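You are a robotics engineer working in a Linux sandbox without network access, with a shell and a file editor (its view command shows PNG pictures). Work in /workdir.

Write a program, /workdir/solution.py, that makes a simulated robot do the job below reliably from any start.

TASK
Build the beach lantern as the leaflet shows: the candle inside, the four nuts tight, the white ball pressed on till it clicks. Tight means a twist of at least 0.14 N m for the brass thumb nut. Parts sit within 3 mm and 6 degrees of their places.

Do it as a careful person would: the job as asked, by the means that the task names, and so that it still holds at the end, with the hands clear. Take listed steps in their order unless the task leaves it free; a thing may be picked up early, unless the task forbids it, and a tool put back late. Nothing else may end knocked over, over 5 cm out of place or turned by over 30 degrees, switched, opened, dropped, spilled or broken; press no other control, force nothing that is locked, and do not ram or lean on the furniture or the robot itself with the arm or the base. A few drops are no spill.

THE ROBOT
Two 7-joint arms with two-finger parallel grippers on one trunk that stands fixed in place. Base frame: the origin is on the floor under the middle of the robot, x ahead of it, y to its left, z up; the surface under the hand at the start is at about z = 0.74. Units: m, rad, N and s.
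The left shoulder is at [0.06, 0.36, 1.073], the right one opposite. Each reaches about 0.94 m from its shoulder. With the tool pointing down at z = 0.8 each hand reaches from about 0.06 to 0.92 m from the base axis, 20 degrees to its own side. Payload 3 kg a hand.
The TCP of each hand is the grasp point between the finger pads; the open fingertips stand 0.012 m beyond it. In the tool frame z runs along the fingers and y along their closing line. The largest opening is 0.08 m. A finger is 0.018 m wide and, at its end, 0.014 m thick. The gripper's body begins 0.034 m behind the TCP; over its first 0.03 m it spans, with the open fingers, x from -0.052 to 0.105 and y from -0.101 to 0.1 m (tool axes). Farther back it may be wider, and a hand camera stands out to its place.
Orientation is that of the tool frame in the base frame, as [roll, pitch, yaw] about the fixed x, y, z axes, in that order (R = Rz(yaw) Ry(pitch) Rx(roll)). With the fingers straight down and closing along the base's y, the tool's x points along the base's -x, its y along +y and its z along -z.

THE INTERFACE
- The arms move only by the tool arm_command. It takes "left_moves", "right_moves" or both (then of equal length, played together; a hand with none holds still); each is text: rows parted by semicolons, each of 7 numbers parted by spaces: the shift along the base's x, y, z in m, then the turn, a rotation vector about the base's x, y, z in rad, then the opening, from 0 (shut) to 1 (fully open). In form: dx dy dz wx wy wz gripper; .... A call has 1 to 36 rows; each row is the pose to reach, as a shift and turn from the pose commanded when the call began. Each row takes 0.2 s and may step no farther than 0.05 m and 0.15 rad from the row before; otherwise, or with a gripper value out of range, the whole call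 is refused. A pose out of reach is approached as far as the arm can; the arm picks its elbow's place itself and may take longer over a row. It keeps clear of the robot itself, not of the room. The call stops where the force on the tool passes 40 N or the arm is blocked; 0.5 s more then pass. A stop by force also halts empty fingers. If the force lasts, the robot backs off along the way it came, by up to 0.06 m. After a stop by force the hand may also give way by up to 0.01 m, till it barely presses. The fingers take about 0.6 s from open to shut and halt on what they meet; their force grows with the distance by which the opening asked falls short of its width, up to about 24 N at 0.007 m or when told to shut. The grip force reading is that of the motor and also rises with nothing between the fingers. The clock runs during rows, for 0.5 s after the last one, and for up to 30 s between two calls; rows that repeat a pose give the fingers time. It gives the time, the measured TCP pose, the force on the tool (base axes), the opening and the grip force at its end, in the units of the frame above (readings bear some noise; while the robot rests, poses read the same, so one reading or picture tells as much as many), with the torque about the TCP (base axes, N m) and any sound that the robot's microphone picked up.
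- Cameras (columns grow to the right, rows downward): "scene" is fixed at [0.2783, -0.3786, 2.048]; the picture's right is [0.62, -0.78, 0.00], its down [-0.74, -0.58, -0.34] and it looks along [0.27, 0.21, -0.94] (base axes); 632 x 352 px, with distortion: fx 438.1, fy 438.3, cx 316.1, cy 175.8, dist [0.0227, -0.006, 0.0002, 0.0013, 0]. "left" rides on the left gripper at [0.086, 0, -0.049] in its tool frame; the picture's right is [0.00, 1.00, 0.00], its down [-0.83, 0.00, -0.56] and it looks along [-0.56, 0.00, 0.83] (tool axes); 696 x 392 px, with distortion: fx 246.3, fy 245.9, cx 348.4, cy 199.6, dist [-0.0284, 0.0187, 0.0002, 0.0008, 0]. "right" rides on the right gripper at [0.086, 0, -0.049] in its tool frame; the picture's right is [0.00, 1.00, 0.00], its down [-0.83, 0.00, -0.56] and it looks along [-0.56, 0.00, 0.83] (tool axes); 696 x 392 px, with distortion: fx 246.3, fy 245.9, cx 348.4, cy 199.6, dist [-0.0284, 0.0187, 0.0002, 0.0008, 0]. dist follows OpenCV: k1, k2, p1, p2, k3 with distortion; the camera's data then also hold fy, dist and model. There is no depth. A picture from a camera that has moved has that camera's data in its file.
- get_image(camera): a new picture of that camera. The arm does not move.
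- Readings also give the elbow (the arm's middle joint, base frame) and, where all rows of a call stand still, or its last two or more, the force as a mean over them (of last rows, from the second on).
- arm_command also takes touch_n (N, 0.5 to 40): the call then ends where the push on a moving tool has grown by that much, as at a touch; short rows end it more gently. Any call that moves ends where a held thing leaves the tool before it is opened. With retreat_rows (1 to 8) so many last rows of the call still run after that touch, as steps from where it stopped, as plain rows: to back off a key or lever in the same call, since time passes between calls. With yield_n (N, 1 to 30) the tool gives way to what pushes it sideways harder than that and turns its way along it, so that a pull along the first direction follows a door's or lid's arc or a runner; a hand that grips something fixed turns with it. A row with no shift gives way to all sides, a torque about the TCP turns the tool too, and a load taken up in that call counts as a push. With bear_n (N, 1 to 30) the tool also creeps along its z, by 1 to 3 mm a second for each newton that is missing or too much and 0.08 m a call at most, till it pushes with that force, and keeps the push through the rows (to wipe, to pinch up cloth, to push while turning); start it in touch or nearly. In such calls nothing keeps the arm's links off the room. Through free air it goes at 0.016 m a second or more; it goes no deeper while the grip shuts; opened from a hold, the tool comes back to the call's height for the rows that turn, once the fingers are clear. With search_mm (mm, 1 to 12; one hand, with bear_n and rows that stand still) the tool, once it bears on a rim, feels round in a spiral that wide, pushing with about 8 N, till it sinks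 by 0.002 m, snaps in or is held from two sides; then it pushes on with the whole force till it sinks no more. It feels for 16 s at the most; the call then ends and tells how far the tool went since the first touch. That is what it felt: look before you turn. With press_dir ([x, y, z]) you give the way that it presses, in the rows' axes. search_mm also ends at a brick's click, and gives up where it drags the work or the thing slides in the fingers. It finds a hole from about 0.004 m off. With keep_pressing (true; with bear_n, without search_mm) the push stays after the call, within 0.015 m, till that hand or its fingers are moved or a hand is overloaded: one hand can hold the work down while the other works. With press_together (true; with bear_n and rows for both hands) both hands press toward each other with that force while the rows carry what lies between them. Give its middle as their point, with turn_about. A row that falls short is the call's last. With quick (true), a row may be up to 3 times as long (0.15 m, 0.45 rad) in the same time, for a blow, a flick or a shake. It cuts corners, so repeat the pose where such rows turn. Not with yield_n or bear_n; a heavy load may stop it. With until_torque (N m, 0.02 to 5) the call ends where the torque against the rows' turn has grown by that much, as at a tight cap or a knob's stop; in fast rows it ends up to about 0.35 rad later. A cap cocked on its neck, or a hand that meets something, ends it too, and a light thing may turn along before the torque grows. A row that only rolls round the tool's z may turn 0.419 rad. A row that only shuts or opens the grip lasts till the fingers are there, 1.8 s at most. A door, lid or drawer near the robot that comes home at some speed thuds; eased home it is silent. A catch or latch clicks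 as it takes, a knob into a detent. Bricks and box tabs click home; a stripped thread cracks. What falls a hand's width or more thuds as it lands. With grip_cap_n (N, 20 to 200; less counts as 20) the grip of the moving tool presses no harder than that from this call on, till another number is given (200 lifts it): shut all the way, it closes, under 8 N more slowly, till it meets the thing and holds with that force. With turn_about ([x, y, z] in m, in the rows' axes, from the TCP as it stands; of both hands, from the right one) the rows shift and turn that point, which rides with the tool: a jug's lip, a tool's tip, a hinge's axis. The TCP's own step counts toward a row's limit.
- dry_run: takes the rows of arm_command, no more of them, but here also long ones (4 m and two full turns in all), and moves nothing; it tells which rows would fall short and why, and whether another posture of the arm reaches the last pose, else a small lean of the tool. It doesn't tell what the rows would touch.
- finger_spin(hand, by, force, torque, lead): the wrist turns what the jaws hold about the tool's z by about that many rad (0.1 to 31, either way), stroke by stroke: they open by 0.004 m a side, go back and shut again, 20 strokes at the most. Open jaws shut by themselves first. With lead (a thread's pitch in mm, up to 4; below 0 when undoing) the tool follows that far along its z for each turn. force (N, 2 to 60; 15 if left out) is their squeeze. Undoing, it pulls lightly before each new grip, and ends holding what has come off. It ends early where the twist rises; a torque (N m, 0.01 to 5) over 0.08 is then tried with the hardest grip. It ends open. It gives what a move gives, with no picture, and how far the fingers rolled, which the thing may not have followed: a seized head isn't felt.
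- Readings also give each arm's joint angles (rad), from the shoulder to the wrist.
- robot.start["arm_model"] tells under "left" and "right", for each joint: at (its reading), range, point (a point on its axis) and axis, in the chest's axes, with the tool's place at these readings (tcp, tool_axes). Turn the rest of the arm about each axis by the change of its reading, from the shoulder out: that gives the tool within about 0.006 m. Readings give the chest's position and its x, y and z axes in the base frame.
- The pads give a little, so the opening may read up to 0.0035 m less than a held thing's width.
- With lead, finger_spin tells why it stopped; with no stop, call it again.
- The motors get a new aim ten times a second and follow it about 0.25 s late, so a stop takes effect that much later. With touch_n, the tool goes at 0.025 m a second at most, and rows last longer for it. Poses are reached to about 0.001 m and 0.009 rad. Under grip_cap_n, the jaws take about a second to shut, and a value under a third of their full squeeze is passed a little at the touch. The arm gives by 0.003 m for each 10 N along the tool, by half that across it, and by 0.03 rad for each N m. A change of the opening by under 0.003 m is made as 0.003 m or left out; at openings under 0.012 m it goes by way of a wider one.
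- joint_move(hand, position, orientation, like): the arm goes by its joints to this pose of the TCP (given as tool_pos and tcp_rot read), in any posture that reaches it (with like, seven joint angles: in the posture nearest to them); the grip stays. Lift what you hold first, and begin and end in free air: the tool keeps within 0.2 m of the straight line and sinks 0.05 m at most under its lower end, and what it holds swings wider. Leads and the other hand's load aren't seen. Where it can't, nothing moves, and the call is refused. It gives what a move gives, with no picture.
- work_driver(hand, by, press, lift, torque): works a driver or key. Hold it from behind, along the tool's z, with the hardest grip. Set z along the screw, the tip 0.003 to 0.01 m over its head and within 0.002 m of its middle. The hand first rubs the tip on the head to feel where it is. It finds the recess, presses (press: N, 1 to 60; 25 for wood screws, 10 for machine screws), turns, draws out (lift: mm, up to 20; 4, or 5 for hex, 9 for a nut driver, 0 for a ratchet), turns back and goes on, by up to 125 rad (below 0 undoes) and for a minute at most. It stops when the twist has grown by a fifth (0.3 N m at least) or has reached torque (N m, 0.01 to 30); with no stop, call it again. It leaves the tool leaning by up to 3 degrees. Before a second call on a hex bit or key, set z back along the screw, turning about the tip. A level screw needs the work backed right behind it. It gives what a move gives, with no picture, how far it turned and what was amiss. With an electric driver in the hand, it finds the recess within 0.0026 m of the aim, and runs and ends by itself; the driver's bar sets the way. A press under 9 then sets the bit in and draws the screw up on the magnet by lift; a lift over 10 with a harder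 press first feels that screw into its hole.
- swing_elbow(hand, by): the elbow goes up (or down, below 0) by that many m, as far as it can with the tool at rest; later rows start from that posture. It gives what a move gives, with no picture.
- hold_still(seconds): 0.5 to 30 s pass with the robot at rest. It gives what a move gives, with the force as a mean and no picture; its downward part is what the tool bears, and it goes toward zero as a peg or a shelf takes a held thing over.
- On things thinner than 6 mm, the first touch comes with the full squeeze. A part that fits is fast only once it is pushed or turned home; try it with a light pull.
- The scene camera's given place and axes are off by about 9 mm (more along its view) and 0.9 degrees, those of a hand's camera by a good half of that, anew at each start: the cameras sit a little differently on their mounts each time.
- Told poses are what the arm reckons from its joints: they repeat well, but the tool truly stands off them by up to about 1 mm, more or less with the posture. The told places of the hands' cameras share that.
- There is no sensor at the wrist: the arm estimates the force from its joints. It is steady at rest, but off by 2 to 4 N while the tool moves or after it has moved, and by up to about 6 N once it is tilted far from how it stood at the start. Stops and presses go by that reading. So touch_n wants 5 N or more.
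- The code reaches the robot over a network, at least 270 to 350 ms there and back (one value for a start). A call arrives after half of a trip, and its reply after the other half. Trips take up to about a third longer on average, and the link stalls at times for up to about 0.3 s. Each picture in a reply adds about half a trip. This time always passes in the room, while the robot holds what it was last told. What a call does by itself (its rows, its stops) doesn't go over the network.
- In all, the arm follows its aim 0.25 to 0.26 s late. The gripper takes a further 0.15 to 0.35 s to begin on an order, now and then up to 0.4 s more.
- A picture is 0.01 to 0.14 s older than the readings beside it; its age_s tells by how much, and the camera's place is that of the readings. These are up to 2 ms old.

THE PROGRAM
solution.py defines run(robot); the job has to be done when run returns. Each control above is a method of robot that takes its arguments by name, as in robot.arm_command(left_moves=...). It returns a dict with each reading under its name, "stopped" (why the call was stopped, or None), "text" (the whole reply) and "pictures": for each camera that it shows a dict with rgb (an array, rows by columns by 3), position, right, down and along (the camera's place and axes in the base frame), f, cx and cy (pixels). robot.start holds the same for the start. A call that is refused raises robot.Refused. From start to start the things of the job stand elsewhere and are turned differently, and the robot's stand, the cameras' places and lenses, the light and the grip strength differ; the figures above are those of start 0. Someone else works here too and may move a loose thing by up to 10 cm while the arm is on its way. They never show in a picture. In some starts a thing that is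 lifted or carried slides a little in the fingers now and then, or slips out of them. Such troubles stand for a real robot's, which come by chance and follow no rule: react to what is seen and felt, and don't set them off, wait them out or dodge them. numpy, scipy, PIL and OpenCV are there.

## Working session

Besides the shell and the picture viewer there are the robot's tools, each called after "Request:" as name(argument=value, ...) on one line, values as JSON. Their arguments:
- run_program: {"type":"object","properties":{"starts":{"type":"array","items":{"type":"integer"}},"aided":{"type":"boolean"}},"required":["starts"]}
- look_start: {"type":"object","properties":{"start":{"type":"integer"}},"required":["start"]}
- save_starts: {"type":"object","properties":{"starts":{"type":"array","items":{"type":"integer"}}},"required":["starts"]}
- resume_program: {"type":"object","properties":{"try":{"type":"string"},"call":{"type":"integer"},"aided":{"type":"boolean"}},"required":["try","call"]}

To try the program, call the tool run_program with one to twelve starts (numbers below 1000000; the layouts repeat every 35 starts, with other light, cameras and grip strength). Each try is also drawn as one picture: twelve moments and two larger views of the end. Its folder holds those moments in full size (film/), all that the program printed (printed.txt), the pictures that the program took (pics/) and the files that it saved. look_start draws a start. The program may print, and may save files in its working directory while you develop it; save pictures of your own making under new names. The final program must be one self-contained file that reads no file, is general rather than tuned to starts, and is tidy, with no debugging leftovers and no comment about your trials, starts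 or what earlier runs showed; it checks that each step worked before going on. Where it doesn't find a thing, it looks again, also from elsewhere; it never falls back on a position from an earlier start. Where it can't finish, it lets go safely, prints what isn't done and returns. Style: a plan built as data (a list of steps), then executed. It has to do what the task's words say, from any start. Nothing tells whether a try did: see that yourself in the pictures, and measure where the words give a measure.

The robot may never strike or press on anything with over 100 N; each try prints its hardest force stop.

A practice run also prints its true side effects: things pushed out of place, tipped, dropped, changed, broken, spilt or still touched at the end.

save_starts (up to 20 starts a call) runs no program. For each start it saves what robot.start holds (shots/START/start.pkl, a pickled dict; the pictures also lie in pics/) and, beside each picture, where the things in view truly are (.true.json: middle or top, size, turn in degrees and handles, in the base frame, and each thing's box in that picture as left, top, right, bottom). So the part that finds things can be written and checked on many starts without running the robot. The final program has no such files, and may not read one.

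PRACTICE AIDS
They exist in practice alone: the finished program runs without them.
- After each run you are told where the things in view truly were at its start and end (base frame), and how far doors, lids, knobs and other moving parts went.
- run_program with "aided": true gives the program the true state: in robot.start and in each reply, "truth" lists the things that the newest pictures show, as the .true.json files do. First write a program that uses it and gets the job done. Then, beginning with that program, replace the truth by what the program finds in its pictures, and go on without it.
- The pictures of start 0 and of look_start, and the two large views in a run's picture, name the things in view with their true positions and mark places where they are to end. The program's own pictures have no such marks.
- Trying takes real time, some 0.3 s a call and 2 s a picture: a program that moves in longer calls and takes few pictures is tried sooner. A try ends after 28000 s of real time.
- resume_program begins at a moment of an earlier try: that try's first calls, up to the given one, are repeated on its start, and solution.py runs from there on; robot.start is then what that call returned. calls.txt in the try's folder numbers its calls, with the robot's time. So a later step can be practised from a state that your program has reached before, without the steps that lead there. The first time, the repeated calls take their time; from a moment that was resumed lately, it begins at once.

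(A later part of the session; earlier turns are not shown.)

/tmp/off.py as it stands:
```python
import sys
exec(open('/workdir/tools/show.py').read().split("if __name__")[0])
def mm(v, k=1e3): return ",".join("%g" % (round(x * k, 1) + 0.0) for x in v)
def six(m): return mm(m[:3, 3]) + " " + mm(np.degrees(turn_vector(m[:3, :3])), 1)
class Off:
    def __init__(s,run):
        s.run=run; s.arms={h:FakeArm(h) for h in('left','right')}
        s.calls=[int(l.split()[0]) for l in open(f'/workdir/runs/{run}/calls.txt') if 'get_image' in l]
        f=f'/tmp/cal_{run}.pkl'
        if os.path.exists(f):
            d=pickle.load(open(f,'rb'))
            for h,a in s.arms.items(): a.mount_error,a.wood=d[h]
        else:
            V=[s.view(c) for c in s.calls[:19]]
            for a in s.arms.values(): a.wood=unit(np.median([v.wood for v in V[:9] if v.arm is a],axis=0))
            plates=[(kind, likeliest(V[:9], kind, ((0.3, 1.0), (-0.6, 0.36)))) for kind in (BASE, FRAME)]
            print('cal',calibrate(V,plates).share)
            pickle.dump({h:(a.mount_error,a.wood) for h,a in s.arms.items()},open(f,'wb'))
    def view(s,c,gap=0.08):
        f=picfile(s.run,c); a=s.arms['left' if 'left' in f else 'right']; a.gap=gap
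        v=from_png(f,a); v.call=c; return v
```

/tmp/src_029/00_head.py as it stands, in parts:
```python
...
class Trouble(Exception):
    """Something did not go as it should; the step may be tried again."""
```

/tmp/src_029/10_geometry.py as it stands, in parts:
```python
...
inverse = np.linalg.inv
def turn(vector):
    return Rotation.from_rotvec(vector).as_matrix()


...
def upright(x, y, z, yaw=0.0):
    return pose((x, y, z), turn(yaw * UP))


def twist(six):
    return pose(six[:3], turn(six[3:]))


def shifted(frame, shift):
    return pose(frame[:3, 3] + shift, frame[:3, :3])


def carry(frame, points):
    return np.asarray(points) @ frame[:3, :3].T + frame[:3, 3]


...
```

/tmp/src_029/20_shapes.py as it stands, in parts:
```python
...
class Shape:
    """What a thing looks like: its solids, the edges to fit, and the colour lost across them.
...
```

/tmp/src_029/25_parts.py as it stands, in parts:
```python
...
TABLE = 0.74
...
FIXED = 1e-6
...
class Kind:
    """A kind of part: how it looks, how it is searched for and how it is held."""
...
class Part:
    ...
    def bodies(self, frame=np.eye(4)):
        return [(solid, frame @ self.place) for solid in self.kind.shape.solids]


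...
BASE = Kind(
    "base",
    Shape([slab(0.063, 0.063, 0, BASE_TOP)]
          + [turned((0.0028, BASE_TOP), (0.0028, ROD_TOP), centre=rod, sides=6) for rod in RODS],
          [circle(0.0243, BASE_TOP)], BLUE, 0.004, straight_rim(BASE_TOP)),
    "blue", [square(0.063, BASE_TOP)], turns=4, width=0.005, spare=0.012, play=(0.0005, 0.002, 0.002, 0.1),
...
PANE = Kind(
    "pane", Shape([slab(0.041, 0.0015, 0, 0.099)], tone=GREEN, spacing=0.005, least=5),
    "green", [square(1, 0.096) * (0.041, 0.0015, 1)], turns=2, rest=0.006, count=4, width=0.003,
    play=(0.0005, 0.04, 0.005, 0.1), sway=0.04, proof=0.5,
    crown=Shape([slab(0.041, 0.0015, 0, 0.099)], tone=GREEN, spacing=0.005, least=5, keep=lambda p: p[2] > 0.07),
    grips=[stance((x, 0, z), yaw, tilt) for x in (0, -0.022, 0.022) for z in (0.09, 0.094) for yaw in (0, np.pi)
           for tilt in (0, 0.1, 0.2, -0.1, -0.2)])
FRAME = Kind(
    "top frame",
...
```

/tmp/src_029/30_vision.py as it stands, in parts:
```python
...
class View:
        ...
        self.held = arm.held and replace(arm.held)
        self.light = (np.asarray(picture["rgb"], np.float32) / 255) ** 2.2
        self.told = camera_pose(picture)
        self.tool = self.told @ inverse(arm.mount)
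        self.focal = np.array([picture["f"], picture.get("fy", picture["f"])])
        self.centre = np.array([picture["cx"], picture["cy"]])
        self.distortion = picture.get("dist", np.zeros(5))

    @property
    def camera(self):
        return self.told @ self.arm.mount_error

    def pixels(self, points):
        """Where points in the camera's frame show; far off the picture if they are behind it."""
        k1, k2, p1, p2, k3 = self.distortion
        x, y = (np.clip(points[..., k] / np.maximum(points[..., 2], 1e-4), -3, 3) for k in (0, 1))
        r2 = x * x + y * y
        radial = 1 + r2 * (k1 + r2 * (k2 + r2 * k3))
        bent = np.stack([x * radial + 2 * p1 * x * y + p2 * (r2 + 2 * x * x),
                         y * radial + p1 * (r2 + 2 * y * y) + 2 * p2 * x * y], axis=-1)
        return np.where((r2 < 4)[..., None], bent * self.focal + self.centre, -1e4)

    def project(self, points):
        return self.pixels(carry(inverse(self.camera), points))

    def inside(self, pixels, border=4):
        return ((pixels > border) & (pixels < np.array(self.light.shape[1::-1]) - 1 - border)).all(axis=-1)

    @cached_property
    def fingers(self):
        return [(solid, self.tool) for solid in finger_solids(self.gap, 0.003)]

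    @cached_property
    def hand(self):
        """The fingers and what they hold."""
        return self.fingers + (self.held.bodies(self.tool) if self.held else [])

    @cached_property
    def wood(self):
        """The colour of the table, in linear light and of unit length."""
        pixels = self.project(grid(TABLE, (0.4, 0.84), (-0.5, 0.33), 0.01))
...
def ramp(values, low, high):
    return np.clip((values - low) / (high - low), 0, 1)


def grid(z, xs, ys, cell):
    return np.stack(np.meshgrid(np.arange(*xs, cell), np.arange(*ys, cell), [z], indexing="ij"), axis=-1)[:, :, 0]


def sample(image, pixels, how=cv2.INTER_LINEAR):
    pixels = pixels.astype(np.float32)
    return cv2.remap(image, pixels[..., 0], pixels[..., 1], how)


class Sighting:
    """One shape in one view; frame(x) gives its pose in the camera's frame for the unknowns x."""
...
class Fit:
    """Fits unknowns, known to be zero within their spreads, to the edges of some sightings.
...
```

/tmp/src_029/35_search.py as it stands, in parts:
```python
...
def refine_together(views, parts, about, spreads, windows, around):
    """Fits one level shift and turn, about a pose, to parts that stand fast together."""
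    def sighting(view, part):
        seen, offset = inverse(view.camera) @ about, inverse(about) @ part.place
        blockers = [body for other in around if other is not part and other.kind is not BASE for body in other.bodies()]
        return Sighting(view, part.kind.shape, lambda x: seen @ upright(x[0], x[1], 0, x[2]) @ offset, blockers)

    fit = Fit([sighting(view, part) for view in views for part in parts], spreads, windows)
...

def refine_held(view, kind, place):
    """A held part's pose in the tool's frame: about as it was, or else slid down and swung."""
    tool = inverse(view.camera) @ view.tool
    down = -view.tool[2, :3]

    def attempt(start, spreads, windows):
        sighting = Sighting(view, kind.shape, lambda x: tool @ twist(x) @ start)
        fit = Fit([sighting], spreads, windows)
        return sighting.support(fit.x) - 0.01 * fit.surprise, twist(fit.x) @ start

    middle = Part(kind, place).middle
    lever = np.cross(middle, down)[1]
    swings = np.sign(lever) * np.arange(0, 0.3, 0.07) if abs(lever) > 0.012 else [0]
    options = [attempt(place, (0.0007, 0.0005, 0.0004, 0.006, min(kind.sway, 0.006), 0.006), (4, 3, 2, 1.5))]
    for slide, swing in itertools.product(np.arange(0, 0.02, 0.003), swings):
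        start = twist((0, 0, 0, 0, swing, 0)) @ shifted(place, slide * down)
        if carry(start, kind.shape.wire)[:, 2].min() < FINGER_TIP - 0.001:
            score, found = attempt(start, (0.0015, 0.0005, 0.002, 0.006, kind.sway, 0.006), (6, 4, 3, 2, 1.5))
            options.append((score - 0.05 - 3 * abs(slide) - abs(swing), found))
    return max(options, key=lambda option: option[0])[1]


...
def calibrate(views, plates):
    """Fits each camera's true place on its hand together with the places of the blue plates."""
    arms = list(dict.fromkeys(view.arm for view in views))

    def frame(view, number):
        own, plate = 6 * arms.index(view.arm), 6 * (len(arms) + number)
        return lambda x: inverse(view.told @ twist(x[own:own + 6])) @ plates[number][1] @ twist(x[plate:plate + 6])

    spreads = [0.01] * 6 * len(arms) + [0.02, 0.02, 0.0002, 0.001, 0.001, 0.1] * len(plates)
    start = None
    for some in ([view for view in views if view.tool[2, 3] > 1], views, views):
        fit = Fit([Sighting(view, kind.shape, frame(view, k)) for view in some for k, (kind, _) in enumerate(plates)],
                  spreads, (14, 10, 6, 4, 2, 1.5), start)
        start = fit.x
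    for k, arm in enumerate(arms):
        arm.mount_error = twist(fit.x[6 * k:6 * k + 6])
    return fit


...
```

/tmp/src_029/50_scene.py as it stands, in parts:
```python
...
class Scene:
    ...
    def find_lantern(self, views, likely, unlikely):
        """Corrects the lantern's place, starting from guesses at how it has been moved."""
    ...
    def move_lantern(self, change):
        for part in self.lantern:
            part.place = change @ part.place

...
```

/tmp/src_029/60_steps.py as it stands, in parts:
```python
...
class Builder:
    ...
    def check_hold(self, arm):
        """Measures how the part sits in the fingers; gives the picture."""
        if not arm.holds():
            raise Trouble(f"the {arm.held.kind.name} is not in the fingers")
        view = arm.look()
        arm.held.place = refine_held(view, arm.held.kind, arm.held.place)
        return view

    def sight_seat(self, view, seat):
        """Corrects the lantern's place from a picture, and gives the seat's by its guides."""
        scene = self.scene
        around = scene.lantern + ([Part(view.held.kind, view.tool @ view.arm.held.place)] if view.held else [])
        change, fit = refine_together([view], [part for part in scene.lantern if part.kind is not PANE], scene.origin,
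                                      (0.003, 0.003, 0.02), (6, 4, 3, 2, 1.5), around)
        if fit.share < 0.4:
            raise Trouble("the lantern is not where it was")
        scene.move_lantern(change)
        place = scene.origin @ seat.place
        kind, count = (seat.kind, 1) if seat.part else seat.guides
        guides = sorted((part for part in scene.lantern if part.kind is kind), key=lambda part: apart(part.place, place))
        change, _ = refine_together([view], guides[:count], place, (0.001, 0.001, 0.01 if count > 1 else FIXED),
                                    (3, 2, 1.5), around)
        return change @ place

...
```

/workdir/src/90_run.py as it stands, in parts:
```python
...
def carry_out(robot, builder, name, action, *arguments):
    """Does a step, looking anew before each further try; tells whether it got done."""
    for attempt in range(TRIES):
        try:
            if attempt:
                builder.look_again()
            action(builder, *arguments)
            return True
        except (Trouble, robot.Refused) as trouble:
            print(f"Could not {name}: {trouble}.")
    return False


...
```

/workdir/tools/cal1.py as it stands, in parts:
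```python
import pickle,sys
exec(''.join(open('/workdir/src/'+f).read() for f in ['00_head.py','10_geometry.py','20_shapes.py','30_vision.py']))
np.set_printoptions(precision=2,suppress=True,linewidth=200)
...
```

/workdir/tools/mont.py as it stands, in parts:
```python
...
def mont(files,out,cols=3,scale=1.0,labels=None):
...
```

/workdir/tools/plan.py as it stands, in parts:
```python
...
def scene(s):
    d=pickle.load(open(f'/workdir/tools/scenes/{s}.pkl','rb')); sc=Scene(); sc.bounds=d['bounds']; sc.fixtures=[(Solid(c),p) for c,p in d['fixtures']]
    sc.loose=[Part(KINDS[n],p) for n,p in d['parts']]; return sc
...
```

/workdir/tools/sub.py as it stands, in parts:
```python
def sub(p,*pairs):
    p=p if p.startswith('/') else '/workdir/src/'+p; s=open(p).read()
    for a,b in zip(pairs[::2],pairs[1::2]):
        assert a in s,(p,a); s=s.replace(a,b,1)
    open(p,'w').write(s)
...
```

View /workdir/runs/029_start201/film.png

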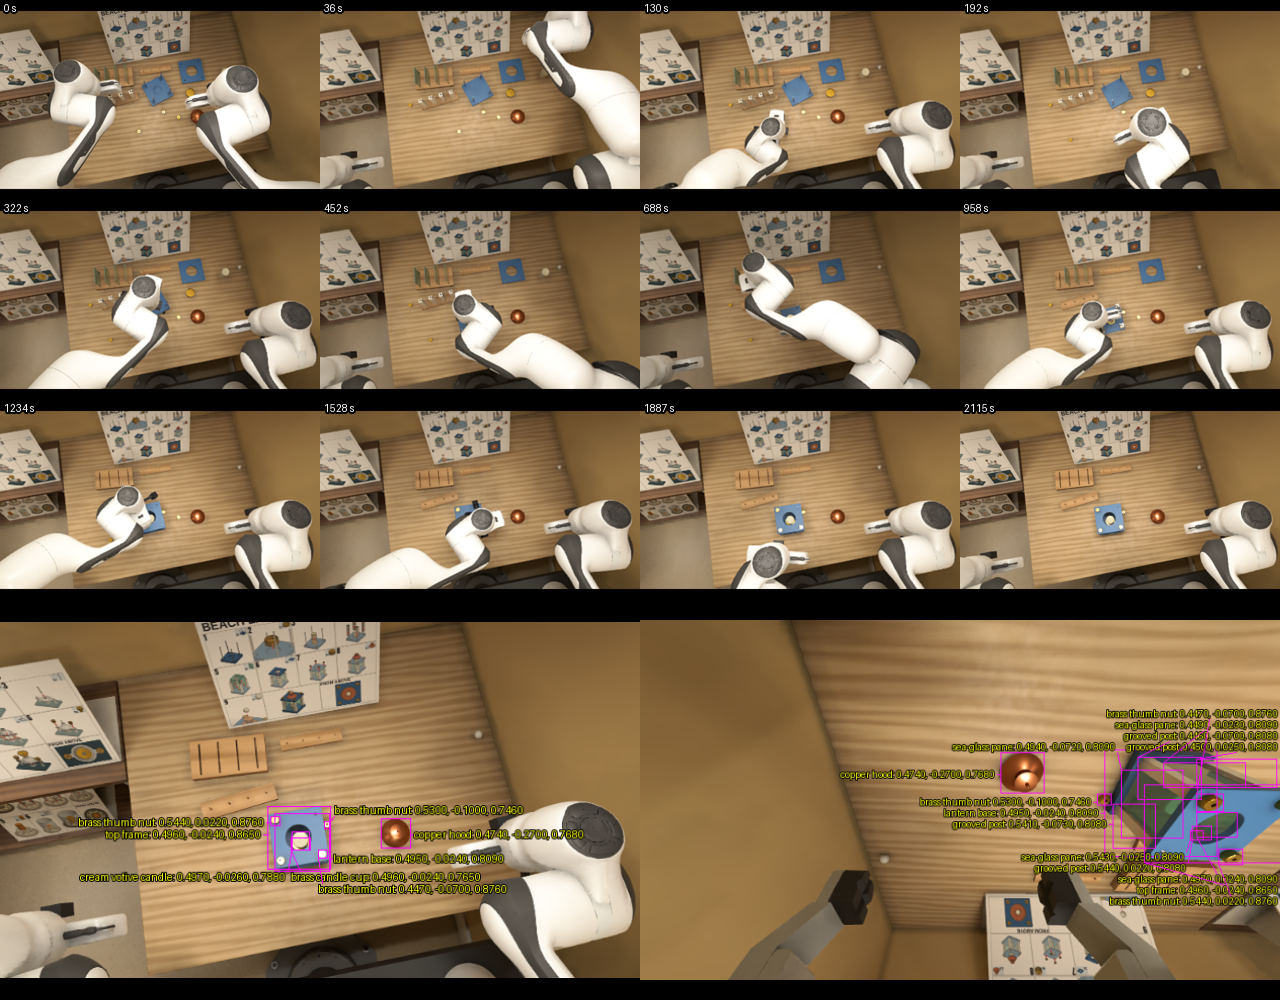

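```bash
cd /workdir; python3 - <<'E'
exec(open('/workdir/tools/sub.py').read())
sub('35_search.py',
'''    """Fits each camera's true place on its hand together with the places of the blue plates."""''',
'''    """Fits each camera's true place on its hand together with the places of the blue plates.

    Each arm also errs a little about where its hand is, which must not be laid on its camera.
    """''',
'''        own, plate = 6 * arms.index(view.arm), 6 * (len(arms) + number)
        return lambda x: inverse(view.told @ twist(x[own:own + 6])) @ plates[number][1] @ twist(x[plate:plate + 6])

    spreads = [0.01] * 6 * len(arms) + [0.02, 0.02, 0.0002, 0.001, 0.001, 0.1] * len(plates)''',
'''        own, plate = 9 * arms.index(view.arm), 9 * len(arms) + 6 * number
        return lambda x: (inverse(shifted(view.told, x[own + 6:own + 9]) @ twist(x[own:own + 6]))
                          @ plates[number][1] @ twist(x[plate:plate + 6]))

    spreads = ([0.01] * 6 + [0.0015, 0.0015, 0.0003]) * len(arms) + [0.02, 0.02, 0.0002, 0.001, 0.001, 0.1] * len(plates)''',
'twist(fit.x[6 * k:6 * k + 6])','twist(fit.x[9 * k:9 * k + 6])',
'''def refine_held(view, kind, place):
    """A held part's pose in the tool's frame: about as it was, or else slid down and swung."""
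    tool''',
'''def rises(profile, reach):
    """By how much a profile rises at each row; it counts as zero past its ends."""
    return np.correlate(profile, np.sign(np.arange(-reach, reach + 1)) / reach, "same")


def refine_held_pane(view, place):
    """A held pane's pose in the tool's frame.

    It shows edge-on, so three corners along one line of the picture tell how it has slid and swung:
    two where its colour ends, and one between them where its lit top ends.
    """
    tool = inverse(view.camera) @ view.tool

    def fitted(start, spreads, windows):
        return twist(Fit([Sighting(view, EDGE_ON, lambda x: tool @ twist(x) @ start)], spreads, windows).x) @ start

    place = fitted(place, (FIXED, 0.002, FIXED, 0.008, FIXED, 0.006), (12, 8, 5, 3, 2))
    half = 0.041 * np.sign(place[0, 0])
    far, near, low = corners = carry(place, [(-half, 0, 0.099), (half, 0, 0.099), (half, 0, 0)])
    path = view.pixels(carry(tool, np.vstack([np.linspace(2 * low - near, near), np.linspace(near, 3 * far - 2 * near)])))
    rows = np.arange(len(view.light))
    line = np.c_[np.interp(rows, path[:, 1], path[:, 0]), rows]
    colour = sample(view.light, np.array([line + (k, 0) for k in (-1, 0, 1)])).mean(axis=0)
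    red, green, blue = np.log(colour / view.wood + 0.01).T
    signs = (ramp(-rises(green - red - 0.5, 3), 0, 0.8), ramp(np.minimum(rises(green, 3), rises(green, 24)), 0, 0.6),
             ramp(rises(2 * green - red - blue, 3), 0, 0.5))
    slides = np.array(list(itertools.product(np.arange(-3, 4) * 0.001, [0], np.arange(-50, 51) * 0.0004)))

    def best_slide(swing):
        shown = view.pixels(carry(tool, (corners @ turn((0, swing, 0)).T)[:, None] + slides))[..., 1]
        scores = sum(np.interp(row, rows, sign) for row, sign in zip(shown, signs))
        scores -= 0.15 * np.log1p(slides ** 2 @ (0.0007 ** -2, 0, 0.004 ** -2) + (swing / 0.04) ** 2)
        return scores.max(), twist((*slides[scores.argmax()], 0, swing, 0)) @ place

    _, found = max(map(best_slide, np.arange(-75, 76) * 0.004), key=lambda option: option[0])
    return fitted(found, (0.0005, 0.0005, 0.001, 0.004, 0.015, 0.004), (2.5, 2, 1.5))


def refine_held(view, kind, place):
    """A held part's pose in the tool's frame: about as it was, or else slid down and swung."""
    if kind is PANE:
        return refine_held_pane(view, place)
    tool''',
'''        blockers = [body for other in around if other is not part and other.kind is not BASE for body in other.bodies()]
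''','''        blockers = [body for other in around if other is not part and other.kind is not BASE for body in other.bodies()]
        blockers += view.load
''')
sub('30_vision.py',
'''    @cached_property
    def hand(self):
        """The fingers and what they hold."""
        return self.fingers + (self.held.bodies(self.tool) if self.held else [])
''','''    @property
    def load(self):
        return self.held.bodies(self.tool) if self.held else []

    @property
    def hand(self):
        return self.fingers + self.load
''')
sub('25_parts.py',"play=(0.0005, 0.04, 0.005, 0.1), sway=0.04, proof=0.5,","play=(0.0005, 0.04, 0.005, 0.1), proof=0.5,",
'''FRAME = Kind(''','''EDGE_ON = Shape(PANE.shape.solids, tone=np.array([-0.7, 1.5, -0.7]), spacing=0.004, least=5)
FRAME = Kind(''')
sub('60_steps.py',
"        arm.held.place = refine_held(view, arm.held.kind, arm.held.place)",
"        arm.held.place = view.held.place = refine_held(view, arm.held.kind, arm.held.place)",
'''        around = scene.lantern + ([Part(view.held.kind, view.tool @ view.arm.held.place)] if view.held else [])
        change, fit = refine_together([view], [part for part in scene.lantern if part.kind is not PANE], scene.origin,
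                                      (0.003, 0.003, 0.02), (6, 4, 3, 2, 1.5), around)
        if fit.share < 0.4:
            raise Trouble("the lantern is not where it was")
        scene.move_lantern(change)
''','''        scene.find_lantern([view], [np.eye(4)], [scene.origin @ upright(0, 0, 0, yaw) @ inverse(scene.origin)
                                                 for yaw in (-0.14, -0.07, 0.07, 0.14)])
''',"(3, 2, 1.5), around)","(3, 2, 1.5), scene.lantern)")
E
cat tools/plan.py; cat > /tmp/a.py <<'E'
exec(open('/tmp/off.py').read())
O=Off('029_start201')
for c in O.calls[19:]:
    if 296<c<400 or 470<c<680:
        v=O.view(c); t=v.tool
        if t[2,3]<1.04: print(c,v.arm.name[0],mm(t[:3,3]),'y%.0f'%np.degrees(np.arctan2(-t[0,1],t[1,1])),'t%.2f'%np.linalg.norm(t[:2,2]),end=' | ')
E
python3 /tmp/a.py
```

```text
"""plan.py [layouts]: the real Builder with ideal arms on the saved scenes"""
exec(open('/workdir/tools/data.py').read())
KINDS={k.name:k for k in (BASE,CUP,CANDLE,POST,PANE,FRAME,NUT,HOOD,BALL)}
class R:
    start={f'{h}_{k}':v for h in('left','right') for k,v in (('tool_pos',[0.38,0.38 if h=='left' else -0.38,1.05]),('tcp_rot',[np.pi,0,np.pi]),('finger_gap',0.08),('joint angles',[0]*7))}
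OUT=[]
R.start['pictures']={h:dict(zip(('right','down','along','position'),(stance(R.start[h+'_tool_pos'])@MOUNT)[:3].T)) for h in ('left','right')}
def _play(s,poses,**o):
    worst=max(s.posture(p).reach for p in poses)
    if not all(s.posture(p).calm for p in poses): OUT.append('UNEASY')
    if worst>0.715: OUT.append('STRETCH%.2f'%worst)
    s.tool=s.reading=poses[-1]; return False
class FV:
    def __init__(s,arm): s.tool=arm.tool; s.arm=arm
Arm.play=_play; Arm.untwist=lambda s,g:OUT.append('u') if VERB else 0; Arm.look=lambda s:FV(s); Arm.holds=lambda s:s.held is not None
def _spin(s,a): return (0.1,True)
Arm.spin=_spin
Builder.confirm=lambda *a:None; Builder.check_hold=lambda s,arm:None; Builder.sight_seat=lambda s,v,seat:s.scene.origin@seat.place
Builder.turn_nut=lambda *a:(0.1,True); Scene.shows_filled=lambda *a:True; Scene.identify=lambda *a:None; Builder.inspect=lambda *a:None
_pick=Builder.pick
def pick(s,t):
    if t.cost>2.2 or VERB: OUT.append('%s %s%.1f/%.0f'%(t.part.kind.name[-4:],t.arm.name[0],t.cost,1e3*Judge(s.scene,t.part).clutter.room(HAND_BODY,t.part.settled@t.grip)))
    s.last=t; _pick(s,t)
Builder.pick=pick
_move=Builder.move
def move(s,p,spots):
    if p.kind is not BASE: OUT.append('move %s %.2f,%.2f'%(p.kind.name[-4:],*p.place[:2,3]))
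    else: OUT.append('site %.2f,%.2f'%tuple(spots[0][:2,3]))
    return _move(s,p,spots)
Builder.move=move
_su=Builder.stand_up
def su(s,p):
    _su(s,p); g=s.last.goal; OUT.append('right %.0f>%.0f'%(np.degrees(lean_of(p.place)),np.degrees(lean_of(g))))
    q=s.scene.loose[-1]
    if lean_of(g)<=p.kind.steady+0.05: q.place=upright(*g[:2,3],TABLE,yaw_of(g))
    else: q.place=leaning(q.kind,pose(q.middle),np.arctan2(*g[1::-1,2]),QUARTER if q.kind is not HOOD else 2.08)
Builder.stand_up=su
_ph=Builder.press_home
def ph(s,seat):
    try: _ph(s,seat)
    except Trouble as e:
        if 'click' not in str(e): raise
Builder.press_home=ph
VERB=os.environ.get("V"); THREAD_START=-1
def scene(s):
    d=pickle.load(open(f'/workdir/tools/scenes/{s}.pkl','rb')); sc=Scene(); sc.bounds=d['bounds']; sc.fixtures=[(Solid(c),p) for c,p in d['fixtures']]
    sc.loose=[Part(KINDS[n],p) for n,p in d['parts']]; return sc
def job(s):
    t0=time.time(); OUT.clear(); b=Builder(R); b.scene=scene(s)
    for name,action,*args in plan()[1:]:
        try: action(b,*args)
        except Trouble as e:
            OUT.append('FAIL %s: %s %s'%(name,e,[p.place[:2,3] for p in b.scene.of_kind(args[0].kind)] if args else '')); break
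    return '%d %s %.0fs'%(s,'|'.join(OUT),time.time()-t0)
if __name__=='__main__':
    import multiprocessing as mp
    for r in mp.Pool(2).imap(job,[int(a) for a in sys.argv[1:]] or [s for s in range(35) if os.path.exists(f'/workdir/tools/scenes/{s}.pkl')]): print(r,flush=True)
298 r 641.5,43.9,868 y-175 t0.00 | 332 r 641.9,41.1,908.5 y-173 t0.00 | 334 r 640.8,42.9,868 y-173 t0.00 | 368 r 642,42,907.4 y-172 t0.01 | 370 r 640.5,44.2,868.7 y-171 t0.00 | 376 r 549.3,-71.7,1005.9 y2 t0.00 | 378 r 548.9,-70.3,1004.7 y2 t0.01 | 380 r 548.9,-70.6,982.5 y2 t0.01 | 383 r 549,-70.3,966.1 y2 t0.01 | 386 r 548.5,-70.7,1006.7 y2 t0.01 | 388 r 548.8,-69.8,1004.4 y2 t0.01 | 390 r 549.5,-69,982.9 y2 t0.01 | 394 r 549.5,-69.3,855.9 y2 t0.01 | 397 r 549.2,-69.2,867.9 y2 t0.01 | 399 r 549.5,-69.3,911.8 y2 t0.01 | 474 l 547.5,-24.1,996.6 y-87 t0.00 | 476 l 548.3,-23.4,978.9 y-88 t0.01 | 478 l 547.8,-23.9,955.6 y-88 t0.01 | 481 l 549.2,-23.2,850.1 y-88 t0.01 | 484 l 549.5,-23.6,862.4 y-88 t0.01 | 486 l 549.4,-23.2,911.6 y-88 t0.01 | 491 r 678.3,-291.7,813.1 y89 t0.00 | 493 r 678.4,-290.6,774.2 y89 t0.00 | 498 r 454.7,-1.4,932 y92 t0.00 | 500 r 453.5,-1.1,930.8 y92 t0.00 | 502 r 453.7,-27.2,895.8 y92 t0.01 | 505 r 454.8,-26.4,872.6 y92 t0.00 | 508 r 454.7,-26,884.5 y92 t0.00 | 510 r 454.6,-26.4,912.3 y92 t0.00 | 513 l 639.4,267.3,815.1 y-90 t0.00 | 515 l 638.9,270,775.4 y-90 t0.00 | 520 l 545.2,24.4,912.3 y-117 t0.00 | 522 l 547,23.8,910.6 y-117 t0.01 | 524 l 546.8,23.8,898.3 y-117 t0.00 | 526 l 546.5,24.4,890.4 y-117 t0.00 | 528 l 545.7,23.9,889 y111 t0.01 | 530 l 546,23.6,888.7 y-117 t0.00 | 532 l 546.2,25.1,887.6 y111 t0.01 | 534 l 547.1,26,887.9 y-118 t0.01 | 536 l 546.5,25.6,887.5 y173 t0.00 | 538 l 546.4,25.6,887.5 y-118 t0.01 | 540 l 546.1,25.4,899.3 y-118 t0.01 | 542 l 545.8,25.4,911.7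 y-118 t0.01 | 546 l 441.3,190.5,815.5 y-90 t0.00 | 548 l 441.8,191.7,775.8 y-90 t0.00 | 553 l 459.6,-72.7,916.5 y-117 t0.00 | 555 l 457.5,-72.1,910.7 y-117 t0.00 | 557 l 459,-71.5,897.7 y-117 t0.00 | 559 l 458.9,-72.1,889.7 y-117 t0.00 | 561 l 454.5,-72.6,888.1 y111 t0.01 | 563 l 454.1,-72,887.7 y-117 t0.00 | 565 l 448.7,-71.8,885.4 y111 t0.01 | 567 l 449.2,-71,885.6 y-117 t0.00 | 569 l 448.8,-71.2,885.5 y-175 t0.00 | 571 l 449,-71.3,885.3 y-117 t0.00 | 598 r 448.3,-71.2,951.8 y37 t0.00 | 600 r 399.6,-106.6,952.2 y37 t0.29 | 602 r 425.1,-88.2,952.2 y37 t0.39 | 606 r 488.4,-171.7,815.5 y105 t0.00 | 608 r 488,-169,775.3 y105 t0.00 | 613 r 450.3,23.2,917.4 y119 t0.00 | 615 r 449.5,24.3,911.2 y119 t0.00 | 617 r 449.3,24.5,897.8 y119 t0.00 | 619 r 448.3,24.7,890.4 y119 t0.00 | 621 r 448.4,24.8,889.3 y-13 t0.02 | 623 r 448.1,24.9,889.6 y118 t0.00 | 625 r 448.3,24.7,888.9 y-13 t0.01 | 627 r 448.7,24.4,889.3 y119 t0.01 | 629 r 448.5,25.5,889.4 y71 t0.00 | 631 r 448.3,25.4,889.4 y119 t0.00 | 633 r 448.5,25.2,901.4 y119 t0.00 | 635 r 448.3,25.1,916.7 y119 t0.00 | 
```

```bash
cd /workdir; python3 - <<'E'
import json,glob
seen=set()
for f in glob.glob('shots/201/pics/*.true.json'):
    d=json.load(open(f)); d=d if isinstance(d,list) else d.get('things',d)
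    for t in d:
        if 'nut' in t['name'] or 'base' in t['name']: seen.add((t['name'],tuple(t['centre'])))
print(*sorted(seen),sep='\n')
E
cat > /tmp/a.py <<'E'
exec(open('/tmp/off.py').read())
O=Off('029_start201'); ims=[];L=[]
for c in O.calls:
    v=O.view(c) if c in (9,23,25,46,160,168,180,189,290,399,486,510,520,542,553,571,598,613) else None
    if v is None: continue
    pts=grid(TABLE+0.009,(0.40,0.66),(-0.24,0.06),0.001); px=v.project(pts)
    im=sample(bgr(v),px)[::-1,::-1]; ims.append(np.ascontiguousarray(im)); L.append(str(c))
mont(ims,'/workdir/view/a.png',5,1.0,L)
E
python3 /tmp/a.py
```

```text
('brass thumb nut', (0.456, 0.042, 0.746))
('brass thumb nut', (0.53, -0.1, 0.746))
('brass thumb nut', (0.64, 0.269, 0.746))
('lantern base', (0.649, -0.09, 0.809))
```

View /workdir/view/a.png

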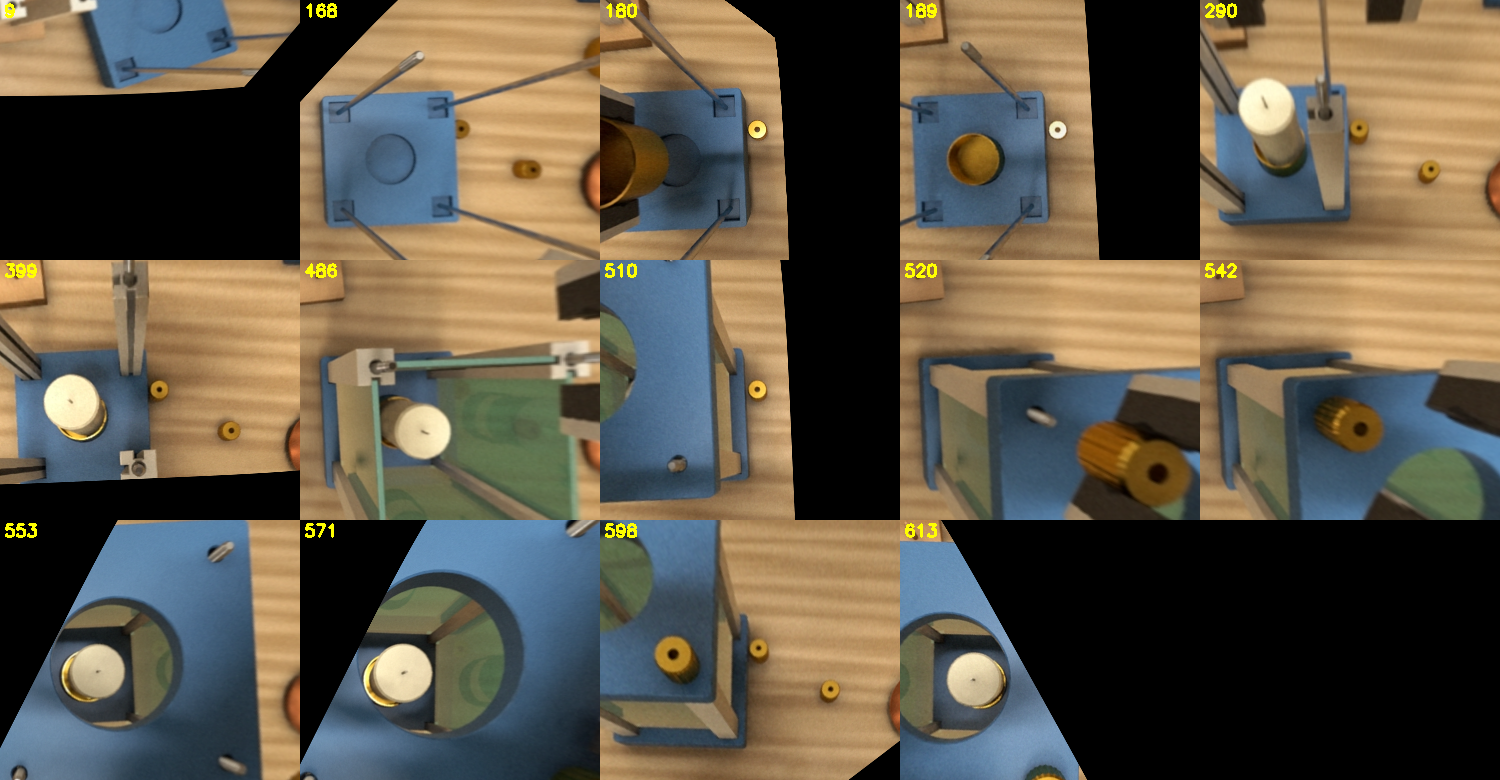

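```bash
cd /workdir; grep -h -B0 -i "left the\|slip\|no longer\|lost" runs/02[1-6]*/log.txt | cut -c1-230 | head -8; echo; for f in runs/02[0-9]*/printed.txt; do n=$(grep -c "Could not" $f); [ $n -gt 0 ] && case $f in *026*|*029*|*022*|*021*|*020*) echo "$(echo $f | cut -d/ -f2): $(grep 'Could not' $f | sed 's/Could not //; s/ its / /; s/the //g' | uniq -c | sed 's/^ *//' | tr '\n' ' ' | cut -c1-420) $(tail -1 $f | cut -c1-12)";; esac; done
```

```text
[132 303] L  {} 647.1,151.5,959.2 F -1.2,-0.6,1.3 gap 0.0 stopped in row 8 (left hand): the held thing left the tool; the commanded pose is now the measured one 
--
[178 403] L  {} 525.4,104.9,1008.2 F 0.3,1.1,-0.4 gap 0.0 stopped in row 6 (left hand): the held thing left the tool; the commanded pose is now the measured one {'heard': 'thud'}
--
[515 1520] L  {} 536.4,180.3,925.8 F -0.5,-1.1,-1.2 gap 0.0 stopped in row 10 (left hand): the held thing left the tool; the commanded pose is now the measured one {'heard': 'thud'}
--
[240 534] L  {} 837.8,218.5,916.2 F 1.8,-0.2,2.1 gap 0.0 stopped in row 6 (left hand): the held thing left the tool; the commanded pose is now the measured one 
--

020_start53: 1 slide post 3 over rod: left hand was stopped on its way. 1 screw nut 3 on: nut is not where it was. 1 set hood into frame: right hand was stopped on way.  The lantern 
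020_start58: 1 screw nut 1 on: nut is not where it was.  The lantern 
020_start99: 5 look over table: right hand fell short.  Not done: lo
022_start44: 1 screw nut 4 on: lantern turns with nut. 1 tighten nut 4: nut does not grow tight.  The lantern 
022_start47: 1 slide post 2 over rod: left hand was stopped on its way. 1 slide post 2 over rod: post is not where it was. 1 slide post 4 over rod: no post is to be seen. 1 slide post 4 over rod: post is not where it was. 2 slide post 4 over rod: no post is to be seen. 1 slide post 4 over rod: post is not where it was.  Not done: sl
022_start56: 1 set cup into base: cup is not where it was.  The lantern 
022_start61: 1 slide post 1 over rod: right hand fell short. 1 slide post 2 over rod: left hand was stopped on its way. 5 slide post 4 over rod: no post is to be seen.  Not done: sl
022_start62: 1 screw nut 4 on: left hand was stopped on way. 1 screw nut 4 on: lantern is not to be seen. 1 tighten nut 2: lantern is not to be seen.  The lantern 
022_start66: 1 lay top frame on: top frame won't go in. 1 screw nut 1 on: nut is not where it was. 1 screw nut 4 on: hand met something on way to nut. 4 screw nut 4 on: left hand was stopped on way. 2 take hands away: left hand was stopped on way.  Not done: sc
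022_start67: 1 stand candle in cup: candle is not where it was. 1 slide pane 1 into grooves: left hand was stopped on its way.  The lantern 
022_start70: 1 stand candle in cup: candle is not where it was.  The lantern 
022_start71: 1 screw nut 3 on: nut is not where it was.  The lantern 
022_start75: 5 tighten nut 4: nut does not grow tight.  Not done: ti
022_start99: 1 slide post 4 over rod: left hand was stopped on its way. 1 slide pane 4 into grooves: pane does not show in its place.  The lantern 
026_start142: 1 screw nut 4 on: lantern is not to be seen.  The lantern 
026_start145: 1 slide pane 3 into grooves: left hand was stopped on its way. 1 lay top frame on: right hand was stopped on way. 1 screw nut 4 on: nut slides past thread, so it is upside down. 1 screw nut 4 on: hand met something on way to nut. 4 screw nut 4 on: left hand fell short. 6 take hands away: left hand fell short.  Not done: sc
026_start146: 1 stand candle in cup: candle is not where it was.  The lantern 
026_start152: 1 set cup into base: right hand was stopped on way. 1 stand candle in cup: candle is not where it was. 1 stand candle in cup: hand met something on way to candle. 1 screw nut 4 on: lantern is not to be seen.  The lantern 
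026_start154: 1 tighten nut 1: nut does not grow tight. 1 set hood into frame: hood is not where it was. 1 set hood into frame: hood won't go in.  The lantern 
026_start163: 1 bring base within reach: fingers missed nut. 1 set ball on hood's pin: right hand was stopped on way. 5 set ball on hood's pin: ball won't go in.  Not done: se
026_start166: 1 tighten nut 3: lantern is not where it was.  The lantern 
026_start171: 1 set cup into base: right hand was stopped on way. 1 set cup into base: cup is not in fingers. 1 tighten nut 2: lantern turns with nut.  The lantern 
029_start200: 1 screw nut 4 on: nut won't go in.  The lantern 
029_start201: 3 bring base within reach: left hand was stopped on way. 2 slide post 4 over rod: right hand was stopped on its way. 1 screw nut 2 on: lantern is not to be seen. 6 screw nut 4 on: nut can't be reached.  Not done: sc
029_start202: 1 screw nut 3 on: nut is not where it was. 1 screw nut 4 on: lantern is not to be seen.  The lantern 
029_start203: 1 slide post 2 over rod: no post is to be seen. 6 slide pane 1 into grooves: pane won't go in.  Not done: sl
029_start204: 1 stand candle in cup: candle is not where it was.  The lantern 
029_start206: 1 lay top frame on: top frame is not where it was. 1 screw nut 4 on: hand met something on way to nut.  The lantern 
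029_start207: 1 slide post 1 over rod: left hand was stopped on its way. 1 slide post 2 over rod: left hand was stopped on its way.  The lantern 
029_start208: 6 slide pane 1 into grooves: pane won't go in.  Not done: sl
029_start209: 1 set cup into base: cup is not where it was. 1 slide pane 4 into grooves: pane is not where it was.  The lantern 
```

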